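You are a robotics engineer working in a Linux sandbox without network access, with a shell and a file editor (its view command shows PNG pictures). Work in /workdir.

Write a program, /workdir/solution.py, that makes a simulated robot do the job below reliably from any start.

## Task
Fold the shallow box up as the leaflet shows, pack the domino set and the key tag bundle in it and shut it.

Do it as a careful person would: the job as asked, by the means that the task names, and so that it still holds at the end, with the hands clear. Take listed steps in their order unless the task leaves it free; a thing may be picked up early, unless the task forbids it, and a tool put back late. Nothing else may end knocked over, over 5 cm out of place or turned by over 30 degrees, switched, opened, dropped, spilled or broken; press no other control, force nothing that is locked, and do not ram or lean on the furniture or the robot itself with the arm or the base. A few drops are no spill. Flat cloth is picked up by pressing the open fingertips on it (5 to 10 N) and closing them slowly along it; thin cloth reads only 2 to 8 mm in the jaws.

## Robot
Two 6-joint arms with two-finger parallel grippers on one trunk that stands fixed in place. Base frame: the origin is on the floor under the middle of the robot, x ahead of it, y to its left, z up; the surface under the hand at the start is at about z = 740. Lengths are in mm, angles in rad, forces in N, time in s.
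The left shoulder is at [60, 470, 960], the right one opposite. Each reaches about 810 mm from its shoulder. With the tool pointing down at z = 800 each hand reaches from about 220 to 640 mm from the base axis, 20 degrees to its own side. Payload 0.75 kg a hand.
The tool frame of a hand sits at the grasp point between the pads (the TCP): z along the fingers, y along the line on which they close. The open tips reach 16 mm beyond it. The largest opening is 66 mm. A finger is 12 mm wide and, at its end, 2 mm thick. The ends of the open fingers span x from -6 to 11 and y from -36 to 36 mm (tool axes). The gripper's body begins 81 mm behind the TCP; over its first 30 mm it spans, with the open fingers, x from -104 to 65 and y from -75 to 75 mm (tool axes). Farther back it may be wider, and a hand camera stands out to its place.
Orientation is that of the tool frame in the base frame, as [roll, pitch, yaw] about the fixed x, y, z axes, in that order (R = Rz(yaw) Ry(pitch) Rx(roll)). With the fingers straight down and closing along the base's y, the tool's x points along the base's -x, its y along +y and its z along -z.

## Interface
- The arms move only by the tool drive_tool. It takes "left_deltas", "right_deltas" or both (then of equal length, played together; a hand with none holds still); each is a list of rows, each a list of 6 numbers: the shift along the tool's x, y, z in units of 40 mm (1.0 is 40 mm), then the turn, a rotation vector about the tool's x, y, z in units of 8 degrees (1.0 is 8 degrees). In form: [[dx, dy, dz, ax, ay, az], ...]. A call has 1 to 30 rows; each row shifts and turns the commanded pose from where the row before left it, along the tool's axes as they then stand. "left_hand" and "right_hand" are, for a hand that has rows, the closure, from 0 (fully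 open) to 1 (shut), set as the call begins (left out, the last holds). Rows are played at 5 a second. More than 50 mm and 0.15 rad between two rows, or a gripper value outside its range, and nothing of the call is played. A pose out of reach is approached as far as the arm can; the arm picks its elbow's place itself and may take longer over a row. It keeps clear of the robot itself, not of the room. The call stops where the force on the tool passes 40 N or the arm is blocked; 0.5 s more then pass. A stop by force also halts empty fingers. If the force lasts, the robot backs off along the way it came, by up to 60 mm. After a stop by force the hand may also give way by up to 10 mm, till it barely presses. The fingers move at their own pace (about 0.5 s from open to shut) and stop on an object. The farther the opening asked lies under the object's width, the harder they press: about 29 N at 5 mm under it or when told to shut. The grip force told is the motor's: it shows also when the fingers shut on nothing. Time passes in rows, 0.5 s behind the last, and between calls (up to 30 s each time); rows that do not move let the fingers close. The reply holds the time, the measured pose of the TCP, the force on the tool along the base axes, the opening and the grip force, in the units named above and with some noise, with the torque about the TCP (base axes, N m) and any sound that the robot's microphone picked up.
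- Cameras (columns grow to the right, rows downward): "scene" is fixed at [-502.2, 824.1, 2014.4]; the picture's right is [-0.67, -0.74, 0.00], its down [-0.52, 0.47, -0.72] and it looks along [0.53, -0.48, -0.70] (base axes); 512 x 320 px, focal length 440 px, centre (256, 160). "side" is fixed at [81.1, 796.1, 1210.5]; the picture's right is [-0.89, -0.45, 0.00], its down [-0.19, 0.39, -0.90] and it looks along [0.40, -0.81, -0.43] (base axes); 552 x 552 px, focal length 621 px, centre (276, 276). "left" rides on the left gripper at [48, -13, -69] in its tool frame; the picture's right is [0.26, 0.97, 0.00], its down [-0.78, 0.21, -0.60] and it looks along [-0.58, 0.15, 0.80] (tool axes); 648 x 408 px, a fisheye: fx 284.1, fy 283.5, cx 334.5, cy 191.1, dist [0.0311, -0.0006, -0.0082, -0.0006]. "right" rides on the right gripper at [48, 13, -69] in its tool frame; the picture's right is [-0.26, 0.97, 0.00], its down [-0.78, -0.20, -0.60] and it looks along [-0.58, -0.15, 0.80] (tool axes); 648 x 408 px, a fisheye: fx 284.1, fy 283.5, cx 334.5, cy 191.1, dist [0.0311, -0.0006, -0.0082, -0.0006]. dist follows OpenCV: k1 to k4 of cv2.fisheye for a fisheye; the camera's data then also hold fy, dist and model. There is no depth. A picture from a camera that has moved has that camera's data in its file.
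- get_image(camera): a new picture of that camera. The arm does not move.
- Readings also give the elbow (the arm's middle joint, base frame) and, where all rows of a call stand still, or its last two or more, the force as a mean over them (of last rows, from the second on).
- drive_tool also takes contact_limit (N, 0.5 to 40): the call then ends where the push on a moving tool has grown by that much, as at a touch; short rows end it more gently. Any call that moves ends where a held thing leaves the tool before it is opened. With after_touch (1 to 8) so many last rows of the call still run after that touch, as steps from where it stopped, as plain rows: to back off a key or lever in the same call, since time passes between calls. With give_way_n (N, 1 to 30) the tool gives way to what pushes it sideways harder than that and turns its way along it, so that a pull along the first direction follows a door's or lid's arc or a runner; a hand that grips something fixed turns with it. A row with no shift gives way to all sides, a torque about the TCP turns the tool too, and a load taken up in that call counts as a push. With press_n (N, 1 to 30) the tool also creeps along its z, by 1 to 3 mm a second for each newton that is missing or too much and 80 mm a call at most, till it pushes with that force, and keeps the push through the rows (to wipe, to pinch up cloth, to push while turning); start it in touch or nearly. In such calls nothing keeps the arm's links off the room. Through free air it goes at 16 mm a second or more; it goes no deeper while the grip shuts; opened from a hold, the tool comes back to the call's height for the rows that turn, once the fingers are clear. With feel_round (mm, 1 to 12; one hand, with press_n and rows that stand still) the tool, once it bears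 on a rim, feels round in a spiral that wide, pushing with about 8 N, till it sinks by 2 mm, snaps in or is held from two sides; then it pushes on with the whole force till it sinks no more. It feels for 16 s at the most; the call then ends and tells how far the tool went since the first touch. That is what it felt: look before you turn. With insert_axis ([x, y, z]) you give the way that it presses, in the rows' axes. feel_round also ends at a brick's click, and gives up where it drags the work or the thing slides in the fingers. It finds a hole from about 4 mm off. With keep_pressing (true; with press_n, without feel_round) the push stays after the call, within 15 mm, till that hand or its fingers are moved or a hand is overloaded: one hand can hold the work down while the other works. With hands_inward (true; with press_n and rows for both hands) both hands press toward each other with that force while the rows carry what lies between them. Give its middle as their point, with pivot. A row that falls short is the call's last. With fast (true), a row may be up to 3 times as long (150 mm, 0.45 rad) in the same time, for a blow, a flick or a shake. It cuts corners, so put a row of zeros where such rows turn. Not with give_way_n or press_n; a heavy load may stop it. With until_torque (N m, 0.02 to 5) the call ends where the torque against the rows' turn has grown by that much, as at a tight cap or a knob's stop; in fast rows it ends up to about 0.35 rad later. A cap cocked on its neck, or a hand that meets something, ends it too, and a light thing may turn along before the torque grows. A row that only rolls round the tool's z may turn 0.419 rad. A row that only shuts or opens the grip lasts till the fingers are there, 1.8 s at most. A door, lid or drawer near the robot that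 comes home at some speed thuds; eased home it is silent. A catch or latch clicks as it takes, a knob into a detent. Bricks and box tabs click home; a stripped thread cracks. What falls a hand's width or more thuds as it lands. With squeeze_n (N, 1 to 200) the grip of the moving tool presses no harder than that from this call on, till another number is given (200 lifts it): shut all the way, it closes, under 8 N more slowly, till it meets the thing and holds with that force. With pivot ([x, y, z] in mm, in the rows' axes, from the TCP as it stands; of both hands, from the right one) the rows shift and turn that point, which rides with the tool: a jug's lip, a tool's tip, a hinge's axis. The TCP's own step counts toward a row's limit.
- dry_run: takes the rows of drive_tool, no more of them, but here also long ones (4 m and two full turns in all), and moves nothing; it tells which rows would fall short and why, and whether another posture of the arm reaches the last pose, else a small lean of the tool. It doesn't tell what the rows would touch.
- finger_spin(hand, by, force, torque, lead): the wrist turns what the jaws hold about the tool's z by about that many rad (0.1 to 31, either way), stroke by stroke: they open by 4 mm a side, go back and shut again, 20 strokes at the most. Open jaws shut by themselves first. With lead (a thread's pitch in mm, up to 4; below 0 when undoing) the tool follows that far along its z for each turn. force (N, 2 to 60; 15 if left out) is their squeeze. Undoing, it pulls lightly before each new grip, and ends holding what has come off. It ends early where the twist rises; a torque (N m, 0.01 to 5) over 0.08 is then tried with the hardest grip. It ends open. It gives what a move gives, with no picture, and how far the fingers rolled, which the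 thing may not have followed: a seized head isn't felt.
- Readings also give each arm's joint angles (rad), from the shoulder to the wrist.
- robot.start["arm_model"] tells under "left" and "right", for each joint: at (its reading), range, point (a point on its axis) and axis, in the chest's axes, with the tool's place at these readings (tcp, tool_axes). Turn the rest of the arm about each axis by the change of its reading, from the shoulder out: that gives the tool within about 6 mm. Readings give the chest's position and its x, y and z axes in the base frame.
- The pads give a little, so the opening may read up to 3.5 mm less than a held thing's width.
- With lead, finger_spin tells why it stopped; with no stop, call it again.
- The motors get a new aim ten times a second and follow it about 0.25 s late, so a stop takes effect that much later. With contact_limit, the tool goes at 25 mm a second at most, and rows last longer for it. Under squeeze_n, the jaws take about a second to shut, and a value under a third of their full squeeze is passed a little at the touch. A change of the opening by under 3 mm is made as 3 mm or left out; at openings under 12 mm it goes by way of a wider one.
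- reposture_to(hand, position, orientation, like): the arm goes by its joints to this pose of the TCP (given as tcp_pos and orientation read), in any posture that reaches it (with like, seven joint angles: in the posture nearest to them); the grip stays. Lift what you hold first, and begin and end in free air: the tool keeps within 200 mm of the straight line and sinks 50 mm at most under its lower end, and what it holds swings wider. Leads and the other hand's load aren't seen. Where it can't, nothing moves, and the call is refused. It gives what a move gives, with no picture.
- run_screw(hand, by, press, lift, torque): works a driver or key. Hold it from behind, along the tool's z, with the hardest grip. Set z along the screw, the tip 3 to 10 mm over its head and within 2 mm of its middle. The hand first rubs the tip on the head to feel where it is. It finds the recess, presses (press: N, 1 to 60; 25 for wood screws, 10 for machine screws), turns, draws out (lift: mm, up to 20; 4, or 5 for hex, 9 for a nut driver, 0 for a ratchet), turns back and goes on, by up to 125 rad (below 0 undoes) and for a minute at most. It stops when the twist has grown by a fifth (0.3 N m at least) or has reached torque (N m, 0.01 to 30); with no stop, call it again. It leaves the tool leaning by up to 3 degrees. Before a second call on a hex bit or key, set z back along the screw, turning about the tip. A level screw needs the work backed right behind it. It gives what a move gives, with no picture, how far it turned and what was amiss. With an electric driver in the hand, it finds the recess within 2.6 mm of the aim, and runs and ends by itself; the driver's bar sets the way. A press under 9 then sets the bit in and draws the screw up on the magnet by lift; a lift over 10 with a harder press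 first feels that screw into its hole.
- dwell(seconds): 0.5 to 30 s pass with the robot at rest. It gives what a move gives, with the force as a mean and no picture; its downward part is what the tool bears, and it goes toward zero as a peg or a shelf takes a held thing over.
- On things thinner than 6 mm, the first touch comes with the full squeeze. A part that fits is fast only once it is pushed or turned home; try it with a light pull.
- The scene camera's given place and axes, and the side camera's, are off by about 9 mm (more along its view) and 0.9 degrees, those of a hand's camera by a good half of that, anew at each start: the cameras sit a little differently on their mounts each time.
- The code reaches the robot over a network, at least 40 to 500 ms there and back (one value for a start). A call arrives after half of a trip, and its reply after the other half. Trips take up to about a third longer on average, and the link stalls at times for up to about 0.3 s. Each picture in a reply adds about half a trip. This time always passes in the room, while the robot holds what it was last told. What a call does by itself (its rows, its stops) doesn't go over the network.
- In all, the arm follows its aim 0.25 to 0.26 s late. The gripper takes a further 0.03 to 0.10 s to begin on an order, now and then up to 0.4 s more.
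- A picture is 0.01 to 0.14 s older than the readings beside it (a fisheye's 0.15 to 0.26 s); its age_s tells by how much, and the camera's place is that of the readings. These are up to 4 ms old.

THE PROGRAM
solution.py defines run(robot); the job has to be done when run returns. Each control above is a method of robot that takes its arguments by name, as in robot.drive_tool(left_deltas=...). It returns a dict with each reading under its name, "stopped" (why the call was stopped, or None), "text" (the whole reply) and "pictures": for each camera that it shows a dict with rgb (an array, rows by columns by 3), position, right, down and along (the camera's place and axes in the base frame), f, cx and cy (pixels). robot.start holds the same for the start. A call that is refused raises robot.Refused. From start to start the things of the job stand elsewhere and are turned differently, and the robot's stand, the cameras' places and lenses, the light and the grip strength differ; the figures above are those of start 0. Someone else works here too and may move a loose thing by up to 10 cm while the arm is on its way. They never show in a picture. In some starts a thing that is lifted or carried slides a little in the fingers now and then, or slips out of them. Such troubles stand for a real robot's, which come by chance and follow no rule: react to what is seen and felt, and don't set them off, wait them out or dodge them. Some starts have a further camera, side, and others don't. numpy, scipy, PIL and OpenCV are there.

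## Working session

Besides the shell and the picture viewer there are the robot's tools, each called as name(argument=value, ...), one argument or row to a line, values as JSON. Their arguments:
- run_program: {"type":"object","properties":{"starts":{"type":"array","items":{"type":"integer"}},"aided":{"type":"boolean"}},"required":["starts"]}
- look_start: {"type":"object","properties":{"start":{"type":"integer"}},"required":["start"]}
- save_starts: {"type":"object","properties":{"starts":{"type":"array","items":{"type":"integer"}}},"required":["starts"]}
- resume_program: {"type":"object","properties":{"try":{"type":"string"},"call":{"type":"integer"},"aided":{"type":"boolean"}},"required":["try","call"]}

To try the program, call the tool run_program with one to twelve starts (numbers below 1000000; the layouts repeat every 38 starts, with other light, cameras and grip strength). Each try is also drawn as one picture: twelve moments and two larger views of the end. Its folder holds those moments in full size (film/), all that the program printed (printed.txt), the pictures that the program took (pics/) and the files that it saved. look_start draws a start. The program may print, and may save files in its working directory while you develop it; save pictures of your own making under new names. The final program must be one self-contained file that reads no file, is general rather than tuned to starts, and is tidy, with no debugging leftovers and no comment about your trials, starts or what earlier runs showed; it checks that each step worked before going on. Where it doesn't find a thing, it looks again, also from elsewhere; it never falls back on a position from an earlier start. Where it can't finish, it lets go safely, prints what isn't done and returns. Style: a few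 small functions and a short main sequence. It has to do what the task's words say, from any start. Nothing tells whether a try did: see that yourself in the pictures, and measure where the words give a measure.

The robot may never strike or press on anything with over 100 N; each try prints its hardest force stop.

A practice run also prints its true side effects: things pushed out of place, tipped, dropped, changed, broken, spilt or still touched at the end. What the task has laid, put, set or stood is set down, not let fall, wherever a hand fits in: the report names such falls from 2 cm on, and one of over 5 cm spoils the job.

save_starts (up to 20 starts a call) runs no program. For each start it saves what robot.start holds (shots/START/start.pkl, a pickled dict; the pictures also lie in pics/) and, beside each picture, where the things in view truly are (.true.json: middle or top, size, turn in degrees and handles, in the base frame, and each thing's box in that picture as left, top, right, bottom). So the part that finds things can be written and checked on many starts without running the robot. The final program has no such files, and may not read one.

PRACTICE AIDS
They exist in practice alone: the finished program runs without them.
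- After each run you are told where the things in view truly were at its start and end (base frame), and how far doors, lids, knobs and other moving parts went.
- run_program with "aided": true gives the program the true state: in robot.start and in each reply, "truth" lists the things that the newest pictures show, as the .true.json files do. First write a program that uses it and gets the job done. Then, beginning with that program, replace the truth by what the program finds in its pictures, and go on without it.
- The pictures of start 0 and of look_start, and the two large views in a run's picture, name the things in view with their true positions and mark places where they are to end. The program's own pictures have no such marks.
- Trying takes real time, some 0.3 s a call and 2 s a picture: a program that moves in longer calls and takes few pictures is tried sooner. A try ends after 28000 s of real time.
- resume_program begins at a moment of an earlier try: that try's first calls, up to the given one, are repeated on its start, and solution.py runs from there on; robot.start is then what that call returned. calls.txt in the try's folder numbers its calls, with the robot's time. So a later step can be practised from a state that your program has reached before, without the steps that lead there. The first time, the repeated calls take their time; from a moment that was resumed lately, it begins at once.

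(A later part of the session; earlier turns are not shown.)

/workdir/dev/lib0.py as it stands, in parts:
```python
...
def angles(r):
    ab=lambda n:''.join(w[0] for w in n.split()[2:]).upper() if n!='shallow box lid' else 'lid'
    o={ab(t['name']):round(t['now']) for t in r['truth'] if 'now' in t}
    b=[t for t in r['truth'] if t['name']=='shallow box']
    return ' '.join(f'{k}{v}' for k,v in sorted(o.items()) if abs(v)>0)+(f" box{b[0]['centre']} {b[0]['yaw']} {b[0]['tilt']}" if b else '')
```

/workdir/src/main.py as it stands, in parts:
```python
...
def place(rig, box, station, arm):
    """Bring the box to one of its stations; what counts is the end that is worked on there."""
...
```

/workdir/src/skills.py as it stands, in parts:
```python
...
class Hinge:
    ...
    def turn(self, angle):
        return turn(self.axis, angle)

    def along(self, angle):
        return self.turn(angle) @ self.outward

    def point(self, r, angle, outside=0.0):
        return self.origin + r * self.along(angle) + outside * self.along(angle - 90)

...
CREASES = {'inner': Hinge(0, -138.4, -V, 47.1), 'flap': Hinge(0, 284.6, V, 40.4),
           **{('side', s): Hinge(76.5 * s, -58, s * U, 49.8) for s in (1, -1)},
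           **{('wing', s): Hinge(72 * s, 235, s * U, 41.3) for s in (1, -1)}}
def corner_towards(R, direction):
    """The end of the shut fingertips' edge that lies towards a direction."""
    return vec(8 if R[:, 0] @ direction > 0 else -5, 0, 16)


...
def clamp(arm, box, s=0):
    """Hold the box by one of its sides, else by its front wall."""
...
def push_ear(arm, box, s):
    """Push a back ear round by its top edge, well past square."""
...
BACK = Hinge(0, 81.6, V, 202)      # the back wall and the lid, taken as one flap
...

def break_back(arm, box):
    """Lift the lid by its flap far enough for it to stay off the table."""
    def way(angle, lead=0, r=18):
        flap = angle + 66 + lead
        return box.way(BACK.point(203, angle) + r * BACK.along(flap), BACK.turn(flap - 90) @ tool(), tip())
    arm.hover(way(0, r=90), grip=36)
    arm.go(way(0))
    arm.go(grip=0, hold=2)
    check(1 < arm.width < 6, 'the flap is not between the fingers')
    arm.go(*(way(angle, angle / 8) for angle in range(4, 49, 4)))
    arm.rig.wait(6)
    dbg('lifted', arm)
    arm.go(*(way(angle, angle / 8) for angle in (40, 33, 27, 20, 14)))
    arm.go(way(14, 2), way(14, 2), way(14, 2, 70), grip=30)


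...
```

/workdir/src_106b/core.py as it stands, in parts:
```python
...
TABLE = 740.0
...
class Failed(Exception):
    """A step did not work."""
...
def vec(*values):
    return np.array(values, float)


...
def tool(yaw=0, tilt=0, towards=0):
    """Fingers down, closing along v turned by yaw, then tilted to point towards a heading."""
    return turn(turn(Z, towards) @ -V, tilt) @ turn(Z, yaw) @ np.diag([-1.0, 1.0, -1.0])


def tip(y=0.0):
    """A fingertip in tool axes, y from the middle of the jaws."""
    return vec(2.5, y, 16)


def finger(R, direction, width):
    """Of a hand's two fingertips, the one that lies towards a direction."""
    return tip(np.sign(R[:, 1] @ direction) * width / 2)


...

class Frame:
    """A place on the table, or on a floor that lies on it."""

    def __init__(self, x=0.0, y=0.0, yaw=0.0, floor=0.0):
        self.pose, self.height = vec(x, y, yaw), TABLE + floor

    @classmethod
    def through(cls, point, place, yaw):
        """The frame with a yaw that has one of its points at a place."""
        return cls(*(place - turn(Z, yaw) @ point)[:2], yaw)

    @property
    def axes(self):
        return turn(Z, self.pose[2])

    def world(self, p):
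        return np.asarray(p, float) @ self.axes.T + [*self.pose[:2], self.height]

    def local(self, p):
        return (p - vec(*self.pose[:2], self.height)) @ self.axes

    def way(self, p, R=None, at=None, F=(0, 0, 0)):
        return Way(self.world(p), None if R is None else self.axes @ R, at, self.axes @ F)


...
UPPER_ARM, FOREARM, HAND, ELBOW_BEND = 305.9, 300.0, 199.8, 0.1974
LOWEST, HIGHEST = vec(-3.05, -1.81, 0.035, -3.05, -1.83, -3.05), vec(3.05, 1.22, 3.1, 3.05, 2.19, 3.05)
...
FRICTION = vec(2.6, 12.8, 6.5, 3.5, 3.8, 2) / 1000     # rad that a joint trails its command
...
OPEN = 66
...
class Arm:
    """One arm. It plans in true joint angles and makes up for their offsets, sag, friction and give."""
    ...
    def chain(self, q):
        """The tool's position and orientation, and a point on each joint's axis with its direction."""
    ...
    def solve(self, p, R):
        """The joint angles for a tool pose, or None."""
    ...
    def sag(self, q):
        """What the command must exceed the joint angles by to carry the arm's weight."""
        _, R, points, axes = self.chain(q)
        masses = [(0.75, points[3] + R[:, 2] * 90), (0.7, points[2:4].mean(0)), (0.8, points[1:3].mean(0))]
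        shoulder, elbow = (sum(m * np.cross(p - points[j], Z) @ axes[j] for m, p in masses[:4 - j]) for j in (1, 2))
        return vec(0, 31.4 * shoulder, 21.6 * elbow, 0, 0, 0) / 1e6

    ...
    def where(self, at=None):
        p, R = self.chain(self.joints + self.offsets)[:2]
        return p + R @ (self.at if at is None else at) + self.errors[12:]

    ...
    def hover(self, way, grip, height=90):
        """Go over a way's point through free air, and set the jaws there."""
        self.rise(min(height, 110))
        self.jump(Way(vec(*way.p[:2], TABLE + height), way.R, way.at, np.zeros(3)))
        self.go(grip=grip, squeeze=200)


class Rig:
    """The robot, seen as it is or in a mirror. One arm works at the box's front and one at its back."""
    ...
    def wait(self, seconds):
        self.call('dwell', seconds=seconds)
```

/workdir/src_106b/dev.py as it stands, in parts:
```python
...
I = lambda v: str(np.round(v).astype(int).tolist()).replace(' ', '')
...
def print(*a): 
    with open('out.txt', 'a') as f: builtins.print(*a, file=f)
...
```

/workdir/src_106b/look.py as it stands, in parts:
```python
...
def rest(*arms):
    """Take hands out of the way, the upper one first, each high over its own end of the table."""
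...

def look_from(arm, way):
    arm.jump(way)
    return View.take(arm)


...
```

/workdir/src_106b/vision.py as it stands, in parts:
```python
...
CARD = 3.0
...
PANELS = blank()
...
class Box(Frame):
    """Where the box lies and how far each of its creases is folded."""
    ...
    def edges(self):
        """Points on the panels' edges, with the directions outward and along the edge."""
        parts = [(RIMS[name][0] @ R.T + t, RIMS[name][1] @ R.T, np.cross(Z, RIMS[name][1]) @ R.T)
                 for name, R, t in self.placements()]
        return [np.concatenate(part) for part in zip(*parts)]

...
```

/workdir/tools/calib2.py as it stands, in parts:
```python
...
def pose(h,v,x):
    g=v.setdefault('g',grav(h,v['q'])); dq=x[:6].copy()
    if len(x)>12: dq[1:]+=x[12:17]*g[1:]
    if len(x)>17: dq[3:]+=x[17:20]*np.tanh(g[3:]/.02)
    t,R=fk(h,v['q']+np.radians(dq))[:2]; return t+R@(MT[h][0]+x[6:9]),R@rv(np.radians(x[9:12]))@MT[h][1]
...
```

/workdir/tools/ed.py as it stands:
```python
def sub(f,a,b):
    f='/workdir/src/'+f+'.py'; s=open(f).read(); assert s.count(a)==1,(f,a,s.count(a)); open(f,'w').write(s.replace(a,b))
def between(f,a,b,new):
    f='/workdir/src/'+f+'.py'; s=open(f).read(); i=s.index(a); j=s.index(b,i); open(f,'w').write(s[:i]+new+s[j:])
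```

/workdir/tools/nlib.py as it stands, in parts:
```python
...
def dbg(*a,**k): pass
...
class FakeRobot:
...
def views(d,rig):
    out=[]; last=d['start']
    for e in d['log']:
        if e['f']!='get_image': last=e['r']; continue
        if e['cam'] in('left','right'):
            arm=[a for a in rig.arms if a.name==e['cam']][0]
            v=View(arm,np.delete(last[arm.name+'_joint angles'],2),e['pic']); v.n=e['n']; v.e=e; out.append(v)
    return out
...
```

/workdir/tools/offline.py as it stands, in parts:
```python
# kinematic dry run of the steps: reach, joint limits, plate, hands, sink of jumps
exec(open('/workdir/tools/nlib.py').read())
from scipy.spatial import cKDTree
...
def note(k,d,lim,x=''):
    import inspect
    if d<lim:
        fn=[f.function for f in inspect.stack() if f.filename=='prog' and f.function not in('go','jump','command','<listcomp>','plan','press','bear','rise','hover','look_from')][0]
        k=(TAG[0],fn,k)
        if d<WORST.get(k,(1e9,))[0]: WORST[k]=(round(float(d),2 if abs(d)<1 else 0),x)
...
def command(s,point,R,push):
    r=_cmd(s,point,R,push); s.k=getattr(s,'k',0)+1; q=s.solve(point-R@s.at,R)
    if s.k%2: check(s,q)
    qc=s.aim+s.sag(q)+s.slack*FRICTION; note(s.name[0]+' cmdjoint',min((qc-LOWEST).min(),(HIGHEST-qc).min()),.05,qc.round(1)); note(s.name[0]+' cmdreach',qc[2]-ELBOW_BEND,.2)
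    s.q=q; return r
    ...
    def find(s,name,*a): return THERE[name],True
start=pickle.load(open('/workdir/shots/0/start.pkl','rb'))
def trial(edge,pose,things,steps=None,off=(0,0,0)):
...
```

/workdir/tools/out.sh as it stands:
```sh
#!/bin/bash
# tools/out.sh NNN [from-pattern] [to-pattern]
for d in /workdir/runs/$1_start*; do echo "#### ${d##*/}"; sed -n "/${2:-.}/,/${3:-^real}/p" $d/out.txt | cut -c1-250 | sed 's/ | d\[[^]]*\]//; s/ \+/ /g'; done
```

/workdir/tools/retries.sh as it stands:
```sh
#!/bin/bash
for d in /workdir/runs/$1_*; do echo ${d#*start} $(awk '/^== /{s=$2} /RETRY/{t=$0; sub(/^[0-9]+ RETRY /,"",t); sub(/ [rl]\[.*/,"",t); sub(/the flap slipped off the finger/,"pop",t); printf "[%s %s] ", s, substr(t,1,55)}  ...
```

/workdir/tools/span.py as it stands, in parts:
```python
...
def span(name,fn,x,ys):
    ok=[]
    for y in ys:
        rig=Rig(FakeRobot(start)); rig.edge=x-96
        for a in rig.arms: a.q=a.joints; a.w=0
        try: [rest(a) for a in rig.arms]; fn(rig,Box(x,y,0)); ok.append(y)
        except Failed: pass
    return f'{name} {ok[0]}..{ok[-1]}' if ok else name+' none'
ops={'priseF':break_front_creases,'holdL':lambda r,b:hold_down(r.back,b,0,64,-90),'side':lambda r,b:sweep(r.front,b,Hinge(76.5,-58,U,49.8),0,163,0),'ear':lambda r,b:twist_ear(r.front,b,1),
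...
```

run_program(
  starts=[2041,2036,2042],
  aided=true,
)

```text
start 2041: the program ran to its end; ended at 1036 s after 771 calls; force stops 0; side effects: flat box is still touched; picture: runs/108_start2041/film.png
truly, at the start (base frame, mm): shallow box middle [467.0, -60.0, 741.0], turned 20.0 degrees; domino set middle [580.0, -374.0, 753.0], turned 11.0 degrees; shallow box inside top [467.0, -59.0, 743.0], turned 20.0 degrees; key tag bundle middle [419.0, 309.0, 752.0], turned 116.0 degrees; shallow box left front ear middle [409.0, -196.0, 741.0], turned to -0.0 degrees (shut 90.0, open 0.0); shallow box left lid wing middle [308.0, 106.0, 741.0], turned to 0.0 degrees (shut 90.0, open 0.0); shallow box lid middle [395.0, 135.0, 741.0], turned to 0.0 degrees (shut 90.0, open 0.0); shallow box left side middle [372.0, -96.0, 741.0], turned to -0.0 degrees (shut 90.0, open 0.0); shallow box lid flap middle [361.0, 226.0, 741.0], turned to 0.0 degrees (shut 90.0, open 0.0); shallow box left back ear middle [335.0, 4.0, 741.0], turned to 0.0 degrees (shut 90.0, open 0.0); shallow box back wall middle [430.0, 40.0, 741.0], turned to -0.0 degrees (shut 90.0, open 0.0); shallow box front wall middle [504.0, -161.0, 741.0], turned to -0.0 degrees (shut 90.0, open 0.0); shallow box wall top middle [514.0, -187.0, 741.0], turned to -0.0 degrees (shut 90.0, open 0.0); shallow box inner wall middle [524.0, -213.0, 741.0], turned to 0.0 degrees (shut 90.0, open 0.0); shallow box right lid wing middle [479.0, 170.0, 741.0], turned to 0.0 degrees (shut 90.0, open 0.0); shallow box right back ear middle [525.0, 74.0, 741.0], turned to 0.0 degrees (shut 90.0, open 0.0)
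truly, at the end (base frame, mm): shallow box middle [402.0, -88.0, 741.0], turned 0.0 degrees; domino set middle [580.0, -374.0, 753.0], turned 11.0 degrees; shallow box inside top [402.0, -86.0, 743.0], turned 0.0 degrees; key tag bundle middle [447.0, 427.0, 752.0], turned 180.0 degrees; shallow box back wall middle [402.0, 19.0, 741.0], turned to 0.0 degrees (shut 90.0, open 0.0); shallow box right back ear middle [451.0, -15.0, 766.0], turned to 102.6 degrees (shut 90.0, open 0.0); shallow box left back ear middle [353.0, -16.0, 766.0], turned to 102.8 degrees (shut 90.0, open 0.0); shallow box right side middle [479.0, -87.0, 767.0], turned to 90.7 degrees (shut 90.0, open 0.0); shallow box left side middle [326.0, -88.0, 767.0], turned to 90.0 degrees (shut 90.0, open 0.0); shallow box wall top middle [403.0, -166.0, 792.0], turned to 89.4 degrees (shut 90.0, open 0.0); shallow box left front ear middle [356.0, -166.0, 767.0], turned to 89.6 degrees (shut 90.0, open 0.0); shallow box lid middle [401.0, 121.0, 742.0], turned to -0.0 degrees (shut 90.0, open 0.0); shallow box inner wall middle [403.0, -162.0, 767.0], turned to 89.8 degrees (shut 90.0, open 0.0); shallow box front wall middle [403.0, -169.0, 767.0], turned to 89.4 degrees (shut 90.0, open 0.0); shallow box right front ear middle [450.0, -166.0, 766.0], turned to 89.6 degrees (shut 90.0, open 0.0); shallow box right lid wing middle [490.0, 125.0, 750.0], turned to 27.0 degrees (shut 90.0, open 0.0)
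truly, parts that move: shallow box left front ear turns from 90 (shut) to 0 (open) degrees: -0 at the start, -78.1 to 148.7 on the way, 89.6 at the end; shallow box left lid wing turns from 90 (shut) to 0 (open) degrees: 0 at the start, 0 to 60.8 on the way, 32.1 at the end; shallow box lid turns from 90 (shut) to 0 (open) degrees: 0 at the start, -0.1 to 0.1 on the way, -0 at the end; shallow box left side turns from 90 (shut) to 0 (open) degrees: -0 at the start, -0.2 to 160.7 on the way, 90 at the end; shallow box lid flap turns from 90 (shut) to 0 (open) degrees: 0 at the start, 0 to 52 on the way, 26.4 at the end; shallow box left back ear turns from 90 (shut) to 0 (open) degrees: 0 at the start, -78.1 to 172 on the way, 102.8 at the end; shallow box back wall turns from 90 (shut) to 0 (open) degrees: -0 at the start, -0.1 to 0.5 on the way, 0 at the end; shallow box front wall turns from 90 (shut) to 0 (open) degrees: -0 at the start, -0.1 to 90.6 on the way, 89.4 at the end
765 pressed r[1,-74,52] e[1,0,1] F[0,1,23] w0  IW90 WT89
771 at [400.2 -87.4 0.7] front=93 top=86 inner=90 | d[0.1 -2.5 -0] 
real 1822

start 2036: the program ran to its end; ended at 1581 s after 1057 calls; force stops 0; side effects: flat box is still touched; picture: runs/108_start2036/film.png
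truly, at the start (base frame, mm): shallow box middle [478.0, -72.0, 741.0], turned -2.0 degrees; domino set middle [548.0, -389.0, 753.0], turned 117.0 degrees; shallow box inside top [478.0, -71.0, 743.0], turned -2.0 degrees; key tag bundle middle [688.0, 360.0, 752.0], turned 140.0 degrees
truly, at the end (base frame, mm): shallow box middle [440.0, -149.0, 741.0], turned 3.0 degrees; domino set middle [438.0, -443.0, 753.0], turned 180.0 degrees; shallow box inside top [440.0, -147.0, 743.0], turned 3.0 degrees; key tag bundle middle [445.0, 427.0, 752.0], turned 180.0 degrees; shallow box back wall middle [435.0, -42.0, 741.0], turned to 0.0 degrees (shut 90.0, open 0.0); shallow box right back ear middle [485.0, -74.0, 766.0], turned to 100.8 degrees (shut 90.0, open 0.0); shallow box left back ear middle [388.0, -79.0, 766.0], turned to 102.7 degrees (shut 90.0, open 0.0); shallow box right side middle [516.0, -145.0, 767.0], turned to 91.0 degrees (shut 90.0, open 0.0); shallow box left side middle [364.0, -153.0, 767.0], turned to 90.2 degrees (shut 90.0, open 0.0); shallow box wall top middle [444.0, -227.0, 792.0], turned to 89.8 degrees (shut 90.0, open 0.0); shallow box left front ear middle [397.0, -230.0, 766.0], turned to 89.6 degrees (shut 90.0, open 0.0); shallow box lid middle [430.0, 59.0, 741.0], turned to -0.0 degrees (shut 90.0, open 0.0); shallow box inner wall middle [444.0, -223.0, 767.0], turned to 89.4 degrees (shut 90.0, open 0.0); shallow box front wall middle [445.0, -231.0, 767.0], turned to 89.4 degrees (shut 90.0, open 0.0); shallow box right front ear middle [491.0, -225.0, 766.0], turned to 89.6 degrees (shut 90.0, open 0.0); shallow box right lid wing middle [520.0, 67.0, 749.0], turned to 22.6 degrees (shut 90.0, open 0.0)
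truly, parts that move: shallow box inner wall turns from 90 (shut) to 0 (open) degrees: 0 at the start, 0 to 109.7 on the way, 89.4 at the end; shallow box left front ear turns from 90 (shut) to 0 (open) degrees: -0 at the start, -78.2 to 148.6 on the way, 89.6 at the end; shallow box wall top turns from 90 (shut) to 0 (open) degrees: -0 at the start, -0 to 97.7 on the way, 89.8 at the end; shallow box front wall turns from 90 (shut) to 0 (open) degrees: -0 at the start, -0.1 to 90.6 on the way, 89.4 at the end; shallow box left side turns from 90 (shut) to 0 (open) degrees: -0 at the start, -0 to 160.7 on the way, 90.2 at the end; shallow box right front ear turns from 90 (shut) to 0 (open) degrees: -0 at the start, -78.5 to 148 on the way, 89.6 at the end; shallow box lid flap turns from 90 (shut) to 0 (open) degrees: 0 at the start, 0 to 49.6 on the way, 25.1 at the end; shallow box left lid wing turns from 90 (shut) to 0 (open) degrees: 0 at the start, 0 to 50 on the way, 27 at the end
1051 pressed r[1,-74,53] e[1,0,3] F[0,-1,25] w0  IW89 WT90
1057 at [440.3 -148.4 2.9] front=91 top=86 inner=90 | d[1.4 -0.7 0.2] 
real 2848

start 2042: the program ran to its end; ended at 989 s after 772 calls; force stops 1, the hardest at 40 N; side effects: flat box is still touched; picture: runs/108_start2042/film.png
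truly, at the start (base frame, mm): shallow box middle [482.0, -73.0, 741.0], turned 1.0 degrees; domino set middle [368.0, -402.0, 753.0], turned 163.0 degrees; shallow box inside top [482.0, -71.0, 743.0], turned 1.0 degrees; key tag bundle middle [571.0, 428.0, 752.0], turned -7.0 degrees; shallow box left lid wing middle [388.0, 137.0, 741.0], turned to 0.0 degrees (shut 90.0, open 0.0); shallow box left back ear middle [379.0, 32.0, 741.0], turned to 0.0 degrees (shut 90.0, open 0.0); shallow box left front ear middle [381.0, -182.0, 741.0], turned to -0.0 degrees (shut 90.0, open 0.0); shallow box lid middle [479.0, 135.0, 741.0], turned to 0.0 degrees (shut 90.0, open 0.0); shallow box inner wall middle [484.0, -236.0, 741.0], turned to 0.0 degrees (shut 90.0, open 0.0); shallow box wall top middle [483.0, -208.0, 741.0], turned to -0.0 degrees (shut 90.0, open 0.0); shallow box front wall middle [483.0, -180.0, 741.0], turned to -0.0 degrees (shut 90.0, open 0.0); shallow box back wall middle [480.0, 34.0, 741.0], turned to -0.0 degrees (shut 90.0, open 0.0); shallow box lid flap middle [478.0, 232.0, 741.0], turned to 0.0 degrees (shut 90.0, open 0.0); shallow box left side middle [380.0, -74.0, 741.0], turned to -0.0 degrees (shut 90.0, open 0.0); shallow box right lid wing middle [570.0, 140.0, 741.0], turned to 0.0 degrees (shut 90.0, open 0.0); shallow box right front ear middle [584.0, -179.0, 741.0], turned to -0.0 degrees (shut 90.0, open 0.0)
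truly, at the end (base frame, mm): shallow box middle [408.0, -101.0, 741.0], turned 1.0 degrees; domino set middle [368.0, -402.0, 753.0], turned 163.0 degrees; shallow box inside top [408.0, -99.0, 743.0], turned 1.0 degrees; key tag bundle middle [571.0, 428.0, 752.0], turned -7.0 degrees; shallow box back wall middle [406.0, 6.0, 742.0], turned to 0.0 degrees (shut 90.0, open 0.0); shallow box right back ear middle [456.0, -28.0, 766.0], turned to 102.5 degrees (shut 90.0, open 0.0); shallow box left back ear middle [357.0, -30.0, 766.0], turned to 102.6 degrees (shut 90.0, open 0.0); shallow box right side middle [485.0, -99.0, 767.0], turned to 90.0 degrees (shut 90.0, open 0.0); shallow box left side middle [332.0, -103.0, 767.0], turned to 90.0 degrees (shut 90.0, open 0.0); shallow box wall top middle [410.0, -179.0, 792.0], turned to 89.2 degrees (shut 90.0, open 0.0); shallow box left front ear middle [363.0, -180.0, 767.0], turned to 89.6 degrees (shut 90.0, open 0.0); shallow box lid middle [403.0, 107.0, 742.0], turned to -0.0 degrees (shut 90.0, open 0.0); shallow box inner wall middle [410.0, -176.0, 767.0], turned to 90.0 degrees (shut 90.0, open 0.0); shallow box front wall middle [410.0, -183.0, 767.0], turned to 89.4 degrees (shut 90.0, open 0.0); shallow box right front ear middle [457.0, -178.0, 767.0], turned to 89.6 degrees (shut 90.0, open 0.0); shallow box right lid wing middle [493.0, 113.0, 748.0], turned to 20.3 degrees (shut 90.0, open 0.0)
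truly, parts that move: shallow box left lid wing turns from 90 (shut) to 0 (open) degrees: 0 at the start, 0 to 48.6 on the way, 24 at the end; shallow box left back ear turns from 90 (shut) to 0 (open) degrees: 0 at the start, -78.9 to 172 on the way, 102.6 at the end; shallow box left front ear turns from 90 (shut) to 0 (open) degrees: -0 at the start, -78.9 to 146 on the way, 89.6 at the end; shallow box lid turns from 90 (shut) to 0 (open) degrees: 0 at the start, -0.1 to 1 on the way, -0 at the end; shallow box inner wall turns from 90 (shut) to 0 (open) degrees: 0 at the start, -0.5 to 110.4 on the way, 90 at the end; shallow box wall top turns from 90 (shut) to 0 (open) degrees: -0 at the start, -0 to 97.8 on the way, 89.2 at the end; shallow box front wall turns from 90 (shut) to 0 (open) degrees: -0 at the start, -0.1 to 90.8 on the way, 89.4 at the end; shallow box back wall turns from 90 (shut) to 0 (open) degrees: -0 at the start, -0.1 to 3.3 on the way, 0 at the end
766 pressed r[2,-74,55] e[2,0,5] F[-2,-1,29] w0  IW90 WT89
772 at [416.8 -95.8 2.1] front=92 top=86 inner=90 | d[-0.8 -2.2 0.7] 
real 1812
```

```bash
cd /workdir; tools/out.sh 108 '== 9' | grep -v '^[0-9.]*/[0-9]' | cut -c1-170 | head -150; tools/retries.sh 108
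```

```text
#### 108_start2036
== 9 fold_back_ear 1 580
w16 F[-2,-7,18] e[-1,1] 606 at [449.5 -14.9 -5.4] 
w24 F[8,2,16] e[3,-3] w16 F[-1,-8,19] e[-1,1] 641 at [440 -5.5 1] 
646 clamp r[79,-24,28] e[3,1,2] F[-1,-1,2] w2 
653 pushed l[65,50,53] e[7,4,4] F[-3,1,0] w0 RBE169
661 at [443 -6.1 1.7] s+=92 be+=103 RBE101
== 10 fold_back_ear -1 661
670 clamp r[-75,-25,27] e[2,0,1] F[0,-1,3] w2 
677 pushed l[-62,42,50] e[-4,-3,1] F[1,4,4] w0 LBE172
685 at [444.4 -5.1 2.3] s-=82 be-=103 LBE103 LFE86 LS92
== 11 loosen w+ 685
-24 -30 -27 -24 -24 35 11.1/13 14.7/24 3 -13 11.3/26 b9.2 | 11.1/18 10.5/19 10.2/22 9.4/24 8.8/26 -5.7/24 717 prise 30 l[55,235,-2] e[-8,-1,-2] F[-1,4,25] w35 RLW13
725 at [444.2 -4.9 2.9] w+=13 
loosen: the flap slipped off the finger
726 RETRY the flap slipped off the finger r[-76,-22,99] e[2,2,9] F[1,0,0] w30 l[-55,235,136] e[2,1,-4] F[2,-2,-2] w66 
w17 F[-11,1,20] e[0,-1] w21 F[7,2,14] e[2,2] 770 at [438.2 -8.3 -1.3] 
-21 -26 -24 -24 -24 -4 33 10.5/14 14.4/27 10 -2 -22 9.4/27 b9.4 | 7.7/18 6.6/17 6.3/18 5.5/21 -0.4/16 799 prise 24 l[59,235,0] e[-4,-1,-1] F[8,-1,20] w41 RLW46
807 at [436.5 -9.2 -0] w+=22 RLW23
== 12 loosen w- 807
-6 -4 -5 -3 -7 -4 -3 -3 -1 -3 -2 -1 -14 -14 -13 -14 -15 -12 -9 -10 868 at [433.4 -13 -2] w-=10 LLW19
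loosen: the flap slipped off the finger
869 RETRY the flap slipped off the finger r[-109,-391,250] e[0,0,0] F[0,0,0] w0 l[-67,236,143] e[-1,0,3] F[-2,2,0] w66 
907 at [436 -14.4 -2.4] w-=25 LLW27
== 13 loosen flap 907
-26 -27 20 10.0/22 13.4/23 4 -22 7.2/21 b4.2 | 5.2/19 5.0/19 4.7/22 4.4/22 4.1/23 3.6/24 3.0/25 1.3/23 937 prise 45 l[-5,277,1] e[-4,-4,-1] F[5,7,23] w41 LF50
945 at [441.3 -15.8 -0.6] flap=22 LF25
== 14 roll_front 945
w20 F[1,6,13] e[4,5] 969 at [435.8 -136.7 2] 
w19 F[0,6,13] e[3,4] 988 at [439.3 -149.9 2.3] 
1005 wall up r[-3,-57,85] e[-3,4,1] F[-4,-3,1] w26 FW90 IW35 LFE90 LS90 RFE90 WT8
1012 rolled r[-9,-58,40] e[-9,9,-5] F[-3,0,5] w26 FW87 IW46 WT88
1017 at [438.8 -148 2.3] front=52 top=60 inner=17 FW52 IW25 LFE88 RFE88 WT51
== 15 lock_front 1017
1030 STOP in row 4 (right hand): the held thing left the tool; the comma
1036 deep r[-3,-82,6] e[-3,2,-3] F[3,2,-4] w18 FW89 IW91 LFE90 RFE90 WT77
1038 pinched r[-4,-77,6] e[-4,1,-6] F[3,4,-6] w8 IW110 WT70
1039 heard: click, click
1044 tucked IW99 WT80
1051 pressed r[1,-74,53] e[1,0,3] F[0,-1,25] w0 IW89 WT90
1057 at [440.3 -148.4 2.9] front=91 top=86 inner=90 
real 2848
#### 108_start2041
== 9 fold_back_ear 1 476
w15 F[-3,-8,18] e[0,0] 503 at [403.1 -20 0.4] 
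508 clamp r[77,-25,27] e[1,0,1] F[0,-1,4] w2 
515 pushed l[67,50,54] e[9,5,5] F[-4,3,2] w0 RBE172
523 at [404.5 -20.9 0.2] s+=93 be+=103 RBE103 RFE86 RS92
== 10 fold_back_ear -1 523
532 clamp r[-76,-25,25] e[1,0,-1] F[0,0,2] w2 
539 pushed l[-64,42,50] e[-6,-3,1] F[1,3,5] w0 LBE172
547 at [406.2 -21.4 0.7] s-=90 be-=103 LBE103
== 11 loosen w+ 547
-23 -28 -23 -25 -22 35 8.9/12 8.9/14 4 2 -23 6.6/27 b7.9 | 5.5/18 5.1/19 4.9/21 4.5/22 4.1/22 3.4/23 2.6/22 1.3/22 582 prise 45 l[62,235,1] e[-2,-1,2] F[8,-2,25] w43 RLW5
590 at [403.5 -20 0.9] w+=29 
== 12 loosen w- 590
632 at [406.5 -21 0.7] w-=25 LLW32
== 13 loosen flap 632
-25 -26 -28 -6 30 9.4/22 9.2/23 23 -9 -24 6.6/22 b7.3 | 6.0/20 5.8/21 5.6/22 5.2/23 4.7/25 4.1/26 3.5/24 2.2/23 665 prise 45 l[-5,274,1] e[-3,-3,-1] F[4,5,24] w42 LF52
673 at [407.8 -23.6 1.5] flap=28 LF26
== 14 roll_front 673
w21 F[2,7,13] e[2,6] 699 at [398.5 -85.7 0.5] 
717 wall up r[-3,-56,85] e[-3,5,2] F[-2,-4,0] w26 FW90 IW36 LFE90 RFE90 WT8
724 rolled r[-5,-63,41] e[-5,4,-4] F[0,0,5] w26 FW88 IW42 WT94
729 at [398.7 -84.6 0.4] front=51 top=62 inner=18 FW51 IW26 LFE88 RFE88 WT55
== 15 lock_front 729
742 STOP in row 4 (right hand): the held thing left the tool; the comma
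748 deep r[-2,-81,5] e[-2,2,-4] F[3,4,0] w18 FW89 IW92 LFE90 RFE90 WT77
750 pinched r[-3,-77,5] e[-3,1,-6] F[4,4,-1] w8 IW110 WT70
753 heard: click, click
758 tucked IW98 WT81
765 pressed r[1,-74,52] e[1,0,1] F[0,1,23] w0 IW90 WT89
771 at [400.2 -87.4 0.7] front=93 top=86 inner=90 
real 1822
#### 108_start2042
== 9 fold_back_ear 1 435
440 at [419.2 -100.4 -2.6] 
w23 F[9,0,16] e[4,0] w15 F[-1,-7,18] e[-1,1] 473 at [415.9 -15.5 -0.6] 
478 clamp r[77,-26,27] e[0,-1,1] F[-2,-2,0] w2 
485 pushed l[66,50,54] e[8,4,5] F[-4,2,2] w0 RBE172
493 at [415.3 -15.9 -0.7] s+=90 be+=103 RBE103 RFE85 RS92
== 10 fold_back_ear -1 493
502 clamp r[-75,-24,28] e[2,1,2] F[0,0,4] w2 
509 pushed l[-62,43,51] e[-4,-3,2] F[3,3,5] w0 LBE172
517 at [416.2 -14.7 -0.3] s-=88 be-=103 LBE103 LFE82 LS92
== 11 loosen w+ 517
-26 -26 -28 -27 -14 -11 31 8.3/14 9.0/14 23 22 24 -12 -26 6.4/26 b5.4 | 2.0/19 1.6/20 1.6/23 1.2/25 1.2/22 0.9/23 0.1/19 554 prise 38 l[63,235,2] e[-4,0,2] F[8,-2,18] w41
562 at [416.2 -14.8 1.1] w+=22 
== 12 loosen w- 562
-23 -25 -24 -26 31 7.5/22 7.2/22 22 28 12 -25 3.8/23 b5.4 | 2.7/23 2.4/22 2.4/23 2.0/24 1.6/24 1.2/25 0.5/23 -1.3/22 595 prise 45 l[-68,237,1] e[-1,0,-1] F[-6,-5,22] w40 
603 at [416.9 -17 0.7] w-=27 LLW24
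== 13 loosen flap 603
-22 -23 -24 32 8.8/24 8.8/25 9 5 -23 4.7/22 b4.8 | 3.6/22 3.3/21 3.3/23 2.5/23 2.5/24 2.1/23 1.8/24 -0.4/22 635 prise 45 l[-5,278,2] e[-3,-2,-1] F[4,6,21] w40 LF48
643 at [421.4 -19.6 1.9] flap=23 LF24
== 14 roll_front 643
w20 F[1,6,16] e[1,2] 667 at [414.9 -101.3 0.7] 
682 wall up r[-2,-61,84] e[-2,0,1] F[-2,-4,1] w26 FW90 IW32 LFE90 LS88 RFE90 RS90 WT10
689 rolled r[-10,-58,40] e[-10,8,-6] F[-3,1,5] w26 FW88 IW42 LS90 WT97
694 at [414.4 -99.8 0.5] front=53 top=60 inner=17 FW51 IW22 LFE87 RFE87 WT57
== 15 lock_front 694
710 STOP in row 2 (right hand): the held thing left the tool; the comma
713 deep r[-2,-82,9] e[-2,1,0] F[2,1,-1] w18 FW89 IW100 LFE90 RFE90 WT72
715 pinched r[-2,-77,8] e[-2,1,-4] F[4,5,0] w8 IW110 WT70
717 STOP in row 2 (right hand): the force on the tool passed its limit 
lock_front: stopped in row 2 (right hand): the force on the tool passed its limit at 40 N (the readings are from after the stop); the commanded pose is now the measured o
718 RETRY stopped in row 2 (right hand): the force on the tool passed its limit at 40 N (the readings are from after the stop); the commanded pose is now the measured one
728 at [416.4 -98 1.2] front=91 top=86 inner=90 
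742 heard: click, click
751 deep r[-2,-81,8] e[-2,2,-1] F[2,2,-2] w17 
753 pinched r[-1,-75,9] e[-1,3,-3] F[3,6,-1] w8 WT81
759 tucked IW98
766 pressed r[2,-74,55] e[2,0,5] F[-2,-1,29] w0 IW90 WT89
772 at [416.8 -95.8 2.1] front=92 top=86 inner=90 
real 1812
2036 [0 the domino set is not between the fingers] [2 pop] [3 pop] [11 pop] [12 pop]
2041 [2 pop]
2042 [15 stopped in row 2 (right hand): the force on the tool pa]
```

```bash
cd /workdir
cat > /tmp/e2.py <<'EOF'
exec(open('tools/ed.py').read())
between('core','class Frame:','    def world(', '''class Frame:
    """A place on the table, on a floor that lies on it or, pitched about its u, on the raised lid."""

    def __init__(self, x=0.0, y=0.0, yaw=0.0, floor=0.0, pitch=0.0):
        self.pose, self.height, self.pitch = vec(x, y, yaw), TABLE + floor, pitch

    @classmethod
    def through(cls, point, place, yaw, pitch=0.0):
        """The frame with a yaw and pitch that has one of its points at a place."""
        x, y, z = place - cls(yaw=yaw, pitch=pitch).axes @ point
        return cls(x, y, yaw, z - TABLE, pitch)

    @property
    def axes(self):
        return turn(Z, self.pose[2]) @ turn(U, self.pitch)

''')
sub('skills','''def break_back(arm, box):''','''HOLD, UPRIGHT = vec(0, 257, CARD / 2), (78, 6)      # where the raised lid is held; the back wall's angle and its own


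def lid_frame(box, wall, lid):
    """Where the lid is with these angles of the back wall's crease and its own."""
    return Frame.through(vec(0, 131.8, CARD / 2), box.world(BACK.point(50.2, wall)), box.pose[2], wall + lid)


def lift_lid(arm, box):
    """Slide one finger under the lid, lift the lid on it, pinch it across its flap and stand it up."""
    def way(r, angle, outside=1.5, pull=0):
        R, p = BACK.turn(max(angle + 10, 45) - 90) @ tool(), BACK.point(r, angle, outside)
        p[2] = max(p[2], 5.5)
        return box.way(p, R, finger(R, V, OPEN), pull * BACK.along(angle + 130))
    start = box.angles['back'] + 0.75 * box.angles['lid']
    first = way(262, start, 25)
    arm.hover(first, OPEN, max(90, first.p[2] - TABLE + 30))
    arm.go(first._replace(p=first.p + 10 * Z))
    arm.go(first, way(218, start, 25), step=8)
    dbg('under', arm)
    arm.go(*(way(np.interp(angle, (3, 16, 40), (215, 194, 175)), angle, pull=1.2)
             for angle in np.linspace(start + 3, max(52, start + 8), 14)), hold=1)
    dbg('scooped', arm)
    arm.go(grip=0, hold=3)
    dbg('pinched', arm)
    check(1 < arm.width < 6, 'the lid is not between the fingers')
    arm.go(*(lid_frame(box, UPRIGHT[0] - below, UPRIGHT[1]).way(HOLD, turn(U, -90) @ tool(), tip()) for below in (14, 7, 0)))


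def fold_wing(arm, box, s, end=158):
    """Push a wing of the held lid over with shut fingers and hold it there to set.

    Both arms give by centimetres, so the other one braces, and each stage makes up for what the last one missed."""
    hinge, holder, lid = CREASES['wing', s], arm.other, lid_frame(box, *UPRIGHT)
    at, miss = corner_towards(tool(), -hinge.outward), np.zeros(3)

    def stage(angle, load=1):
        depth, torque = np.interp(angle, (40, 100), (14, 10)), load * (15 + 0.85 * angle)
        if angle < 100:
            p = hinge.point(hinge.length, angle, 1.5) - depth * hinge.along(100)
            F = torque / hinge.length * hinge.along(angle + 90) - 2.5 * load * np.cos(np.radians(angle)) * hinge.along(angle)
        else:
            p, F = hinge.point(hinge.length - depth, angle, 1.5), torque / (hinge.length - depth) * hinge.along(angle + 90)
        holder.go(lid.way(HOLD, F=-F))
        arm.go(lid.way(p + miss, F=F), step=10, hold=1)
        felt = lid.local(arm.where()) - lid.local(holder.where()) + HOLD
        miss[:] += 0.7 * (p - felt)
        dbg(f'w{angle:.0f} felt {hinge.angle(felt):.0f} e{I(felt - p)} m{I(miss)}', arm, holder)
        return hinge.angle(felt)
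    start = hinge.point(hinge.length + 14, 0)
    arm.jump(lid.way(start + 90 * Z, tool(), at))
    arm.go(lid.way(start), grip=0)
    stage(box.angles['wing', s], 0)
    for angle in np.linspace(box.angles['wing', s], end, 10):
        stage(angle)
    for _ in range(4):
        if abs(stage(end) - end) < 4:
            break
    arm.rig.wait(10)
    reached = stage(end)
    for angle, load in ((135, 0.6), (115, 0.3), (100, 0), (75, 0)):
        stage(angle, load)
    arm.go(lid.way(start + 90 * Z))
    return reached


def twist_flap(arm, box):
    """Shift the grip from the lid to its flap, and open the lid wide while the flap stays up."""
    def way(angle, flap, r=18):
        return box.way(BACK.point(202.5, angle) + r * BACK.along(angle + flap), BACK.turn(angle + flap - 90) @ tool(), tip())
    top = UPRIGHT[0] + 0.75 * UPRIGHT[1]
    arm.go(grip=12, hold=2)
    arm.go(way(top, 0), hold=1)
    arm.go(grip=0, hold=2)
    dbg('flap', arm)
    check(1 < arm.width < 6, 'the flap is not between the fingers')
    arm.go(*(way(top + f * (1 - top), f * 108) for f in np.linspace(0, 1, 24)), hold=1)
    arm.rig.wait(10)
    dbg('twisted', arm)
    arm.go(*(way(1, flap) for flap in range(100, 65, -8)))
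    arm.go(way(1, 66), way(1, 66), way(1, 66, 80), grip=30)


def break_back(arm, box):''')
EOF
python /tmp/e2.py
cat > tools/dry.py <<'EOF'
# kinematic dry run: reach, joint limits, plate, hands
exec(open('/workdir/tools/nlib.py').read())
from scipy.spatial import cKDTree
import inspect
_n=np.linspace(0,1,7); _G=np.array([(a,b,c) for a in _n for b in _n for c in _n if (a in(0,1))+(b in(0,1))+(c in(0,1))>=1])
def _box(*r): r=np.array(r,float); return r[:,0]+_G*(r[:,1]-r[:,0])
def hull(arm,w):
    f=_G[:,2:]; fin=_box((-6,11),(0,2),(16,16))*f+(1-f)*_box((-22,23),(0,33),(-64,-64)); fin=np.r_[fin,_box((-20,20),(0,33),(-83,-64))[::3]]+[0,w/2,0]
    return dict(fin=np.r_[fin,fin*[1,-1,1]],rail=np.r_[_box((-20,16),(-75,0),(-100,-81)),_box((-20,16),(0,75),(-100,-81))],d405=_box((-107,-30),(-21,21),(-123,-95)),fish=_box((25,63),vec(-10,10)-13*arm.side,(-90,-62)),motor=_box((-25,30),(-28,28),(-215,-100)))
def body(arm,q):
    t,R,o,_=arm.chain(q); P={k:t+v@R.T for k,v in hull(arm,arm.w).items()}
    P['arm']=np.concatenate([np.linspace(o[2],o[3],25)+d*25 for d in np.r_[np.eye(3),-np.eye(3)]]); return P
WORST={}; FULL=[True]; OBST=[None]
def note(k,d,lim,x=''):
    if d<lim:
        f=sys._getframe()
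        while f and not(f.f_code.co_filename=='prog' and f.f_code.co_name not in('go','jump','command','<listcomp>','stage','press','bear','rise','hover','look_from')): f=f.f_back
        k=(f.f_code.co_name if f else '',k)
        if d<WORST.get(k,(1e9,))[0]: WORST[k]=(round(float(d),2 if abs(d)<1 else 0),x)
def look(arm,q,jump=False):
    h=arm.name[0]; arm.q=q
    note(h+' reach',606-np.linalg.norm(np.subtract(*arm.chain(q)[2][[3,0]])),10); note(h+' joint',min((q-LOWEST).min(),(HIGHEST-q).min()),.07,q.round(1))
    if not jump: note(h+' wrist',abs(q[4]),.2)
    if not FULL[0]: return
    o=arm.other; P=body(arm,q); Q=body(o,o.q)
    for k,X in P.items():
        note(h+' plate',np.maximum(X[:,0]-182,X[:,2]-834).min(),10,k); note(h+' leaflet',(arm.rig.edge+360+.4*(X[:,2]-740)-X[:,0]).min(),0,k)
        if k!='fin': note(h+' table',X[:,2].min()-743,8,k)
        elif jump: note(h+' sink',X[:,2].min()-740,70)
        if OBST[0] is not None and (jump or k!='fin'): note(h+' box',OBST[0].query(X)[0].min(),25,k)
    if np.linalg.norm(P['rail'][0]-Q['rail'][0])<450:
        for k,X in P.items():
            T=cKDTree(X)
            for k2,Y in Q.items(): note('hands',T.query(Y,distance_upper_bound=60)[0].min(),40,k+'-'+k2)
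_cmd,_jump,_go=Arm.command,Arm.jump,Arm.go
def command(s,point,R,push):
    r=_cmd(s,point,R,push); q=s.solve(point-R@s.at,R); look(s,q)
    qc=s.aim+s.sag(q)+s.slack*FRICTION; note(s.name[0]+' cmdjoint',min((qc-LOWEST).min(),(HIGHEST-qc).min()),.05,qc.round(1)); note(s.name[0]+' cmdreach',qc[2]-ELBOW_BEND,.2)
    return r
def jump(s,way):
    q0=s.q; _jump(s,way); q1=s.aim
    for f in np.linspace(0,1,9): look(s,q0+f*(q1-q0),True)
def go(s,*w,grip=None,**k):
    if grip is not None: s.w=max(grip,0)
    _go(s,*w,grip=grip,**k)
Arm.command,Arm.jump,Arm.go=command,jump,go; Arm.play=lambda s,*a:None
Arm.joints=property(lambda s:s.q if hasattr(s,'q') else np.delete(s.rig.reading[s.name+'_joint angles'],2)); Arm.width=property(lambda s:s.w or 5); Arm.torque=property(lambda s:np.zeros(3)); Arm.force=property(lambda s:13*Z)
Rig.call=lambda s,*a,**k:None
def check(c,t):
    if not c and 'reach' in t: raise Failed(t)
class View:
    take=staticmethod(lambda arm:View())
    fit=lambda *a,**k:True; scan=search=lambda *a,**k:None
start=pickle.load(open('/workdir/shots/0/start.pkl','rb'))
def fresh(x):
    rig=Rig(FakeRobot(start)); rig.edge=x-90
    for a in rig.arms: a.q=a.joints; a.w=0
    rest(*rig.arms); WORST.clear(); return rig
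def show():
    for k,v in WORST.items(): print('  ',*k,*v)
def span(fn,x,ys=range(-160,50,10),yaw=0):
    ok=[]; FULL[0]=False
    for y in ys:
        rig=fresh(x)
        try: fn(rig,Box(x,y,yaw))
        except Failed: continue
        if not any(k[1][2:] in('reach','joint','cmdjoint') for k in WORST): ok.append(y)
    FULL[0]=True; return f'{ok[0]}..{ok[-1]}' if ok else 'none'
def obstacle(box,**a):
    b=Box(*box.pose); b.angles.update({n:90 for n in PANELS if n[0] in('side','front ear','back ear') or n in('front','top','inner')}); b.angles.update(a); OBST[0]=cKDTree(b.edges()[0].reshape(-1,3))
EOF
cat > /tmp/t1.py <<'EOF'
exec(open('/workdir/tools/dry.py').read())
def wings(r,b):
    r.back.goal=r.back.goal; r.back.go=lambda *a,**k:None; r.back.where=lambda: lid_frame(b,*UPRIGHT).world(HOLD)
    for s in (1,-1): b.angles['wing',s]=25; fold_wing(r.front,b,s)
def lid(r,b): lift_lid(r.back,b); twist_flap(r.back,b)
for x in (402,410,441,448):
    print(x,'clamp',span(lambda r,b:clamp(r.front,b),x),'ear',span(lambda r,b:(clamp(r.front,b,1),push_ear(r.back,b,1)),x))
    for UPRIGHT in ((60,6),(70,6),(78,6),(85,5)):
        print('   ',UPRIGHT,'lid',span(lid,x),'wings',span(wings,x))
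EOF
time python /tmp/t1.py
```

```text
402 clamp -160..40 ear -80..40
    (60, 6) lid -160..40 wings -160..-80
    (70, 6) lid -160..40 wings -160..-50
    (78, 6) lid -100..40 wings -160..-40
    (85, 5) lid -50..40 wings -160..-40
410 clamp -160..40 ear -70..40
    (60, 6) lid -160..40 wings -160..-90
    (70, 6) lid -160..40 wings -160..-60
    (78, 6) lid -90..40 wings -160..-50
    (85, 5) lid -40..40 wings -160..-50
441 clamp -160..40 ear -30..40
    (60, 6) lid -160..40 wings -160..-140
    (70, 6) lid -130..40 wings -160..-110
    (78, 6) lid -70..40 wings -160..-110
    (85, 5) lid -20..40 wings -160..-110
448 clamp -160..40 ear -30..30
    (60, 6) lid -160..40 wings -160..-150
    (70, 6) lid -130..40 wings -160..-130
    (78, 6) lid -60..40 wings -160..-120
    (85, 5) lid -10..40 wings -160..-130
real	1m19.210s
user	1m7.842s
sys	0m0.166s
```

```bash
cd /workdir; cat > /tmp/t1.py <<'EOF'
exec(open('/workdir/tools/dry.py').read())
def wings(r,b):
    r.back.go=lambda *a,**k:None; r.back.where=lambda: lid_frame(b,*UPRIGHT).world(HOLD)
    for s in (1,-1): b.angles['wing',s]=25; fold_wing(r.front,b,s)
for x,y,UPRIGHT in ((448,-110,(78,6)),(448,-137,(66,14)),(448,-137,(62,10)),(402,-78,(66,14)),(395,-98,(66,14))):
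    r=fresh(x); b=Box(x,y,0); print(x,y,UPRIGHT); obstacle(b,back=UPRIGHT[0],lid=UPRIGHT[1])
    r.back.jump(lid_frame(b,*UPRIGHT).way(HOLD,turn(Z,20)@turn(U,-90)@tool(),tip())); WORST.clear()
    try: wings(r,b)
    except Failed as e: print(e)
    show()
EOF
time python /tmp/t1.py
```

```text
448 -110 (78, 6)
   fold_wing r joint 0.06 [ 0.4  1.2  0.8  1.6  1.1 -0.4]
   fold_wing hands 40.0 fin-fin
448 -137 (66, 14)
   fold_wing hands 40.0 fin-fin
448 -137 (62, 10)
   fold_wing hands 40.0 fin-fin
402 -78 (66, 14)
   fold_wing hands 40.0 fin-fin
395 -98 (66, 14)
   fold_wing hands 40.0 fin-fin
real	0m10.293s
user	0m8.335s
sys	0m0.124s
```

```bash
cd /workdir; for d in runs/106_*; do sed -n '/== 16/,/== 17/p' $d/out.txt | grep -o 'LF[0-9]*' | tr '\n' ' '; sed -n '/== 14/,/== 16/p' $d/out.txt | grep -o '[LR]LW[0-9]*' | tr '\n' ' '; echo; done; sed -n '/== 21/,$p' runs/106_start2041/out.txt | cut -c1-200
```

```text
LF115 LF67 RLW158 RLW95 LLW163 LLW98 
LF112 LF66 RLW165 RLW99 LLW166 LLW99 
LF112 LF66 LLW159 LLW95 RLW165 RLW99 
LF111 LF65 RLW156 RLW93 LLW160 LLW96 
LF115 LF68 RLW161 RLW96 LLW164 LLW98 
LF112 LF65 RLW163 RLW98 LLW161 LLW96 
LF115 LF67 RLW160 RLW96 LLW164 LLW98 
LF112 LF65 LLW162 LLW97 RLW163 RLW98 
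LF111 LF65 RLW156 RLW93 LLW161 LLW96 
LF111 LF65 RLW160 RLW96 LLW164 LLW98 
LF113 LF66 RLW161 RLW96 LLW168 LLW101 
LF109 LF64 LLW158 LLW95 RLW162 RLW97 
== 21 shut_lid 818
827 clamp r[1,-77,28] e[1,1,2] F[-1,0,6] w8  
835 lifted l[0,209,168] e[0,1,0] F[-2,2,-1] w2  LF69 lid12
840 60 l[-1,169,149] e[-1,-1,-1] F[-2,2,0] w0  BW52 LF65
847 65 l[-2,19,84] e[-2,-4,4] F[1,-1,4] w0 r[4,-87,29] e[4,-1,-1] F[-1,-2,1] w0  BW91 lid64
850 cup r[1,-85,97] e[1,1,2] F[1,1,2] w58 l[0,22,81] e[0,-2,1] F[1,-1,0] w0  lid66
854 push -2.7 r[5,-66,76] e[5,-5,1] F[-4,-5,1] w58 l[-1,81,34] e[-1,-3,2] F[-1,4,1] w0  BW87 LBE98 LF109 RBE98 lid75
856 in r[5,-69,56] e[5,-5,-1] F[4,0,-1] w58 l[0,80,34] e[0,-4,2] F[-2,4,1] w0  LBE92 RBE92 lid82
859 free r[1,-39,75] e[1,2,0] F[3,4,0] w58 l[3,85,33] e[3,1,1] F[-1,0,0] w0  LF92
861 press 1 r[1,-42,55] e[1,1,2] F[1,0,3] w58  LF88 lid91
863 press 2 r[1,-42,53] e[1,0,0] F[1,1,1] w58  
865 press 3 r[-1,-45,49] e[-1,-3,-4] F[-1,-1,0] w58  LF86 lid93
875 at [406.1 -20.9 -0.4] back=88 lid=90 | d[-0.7 -0.1 -0.1] 
ALL DONE
real 2617
```

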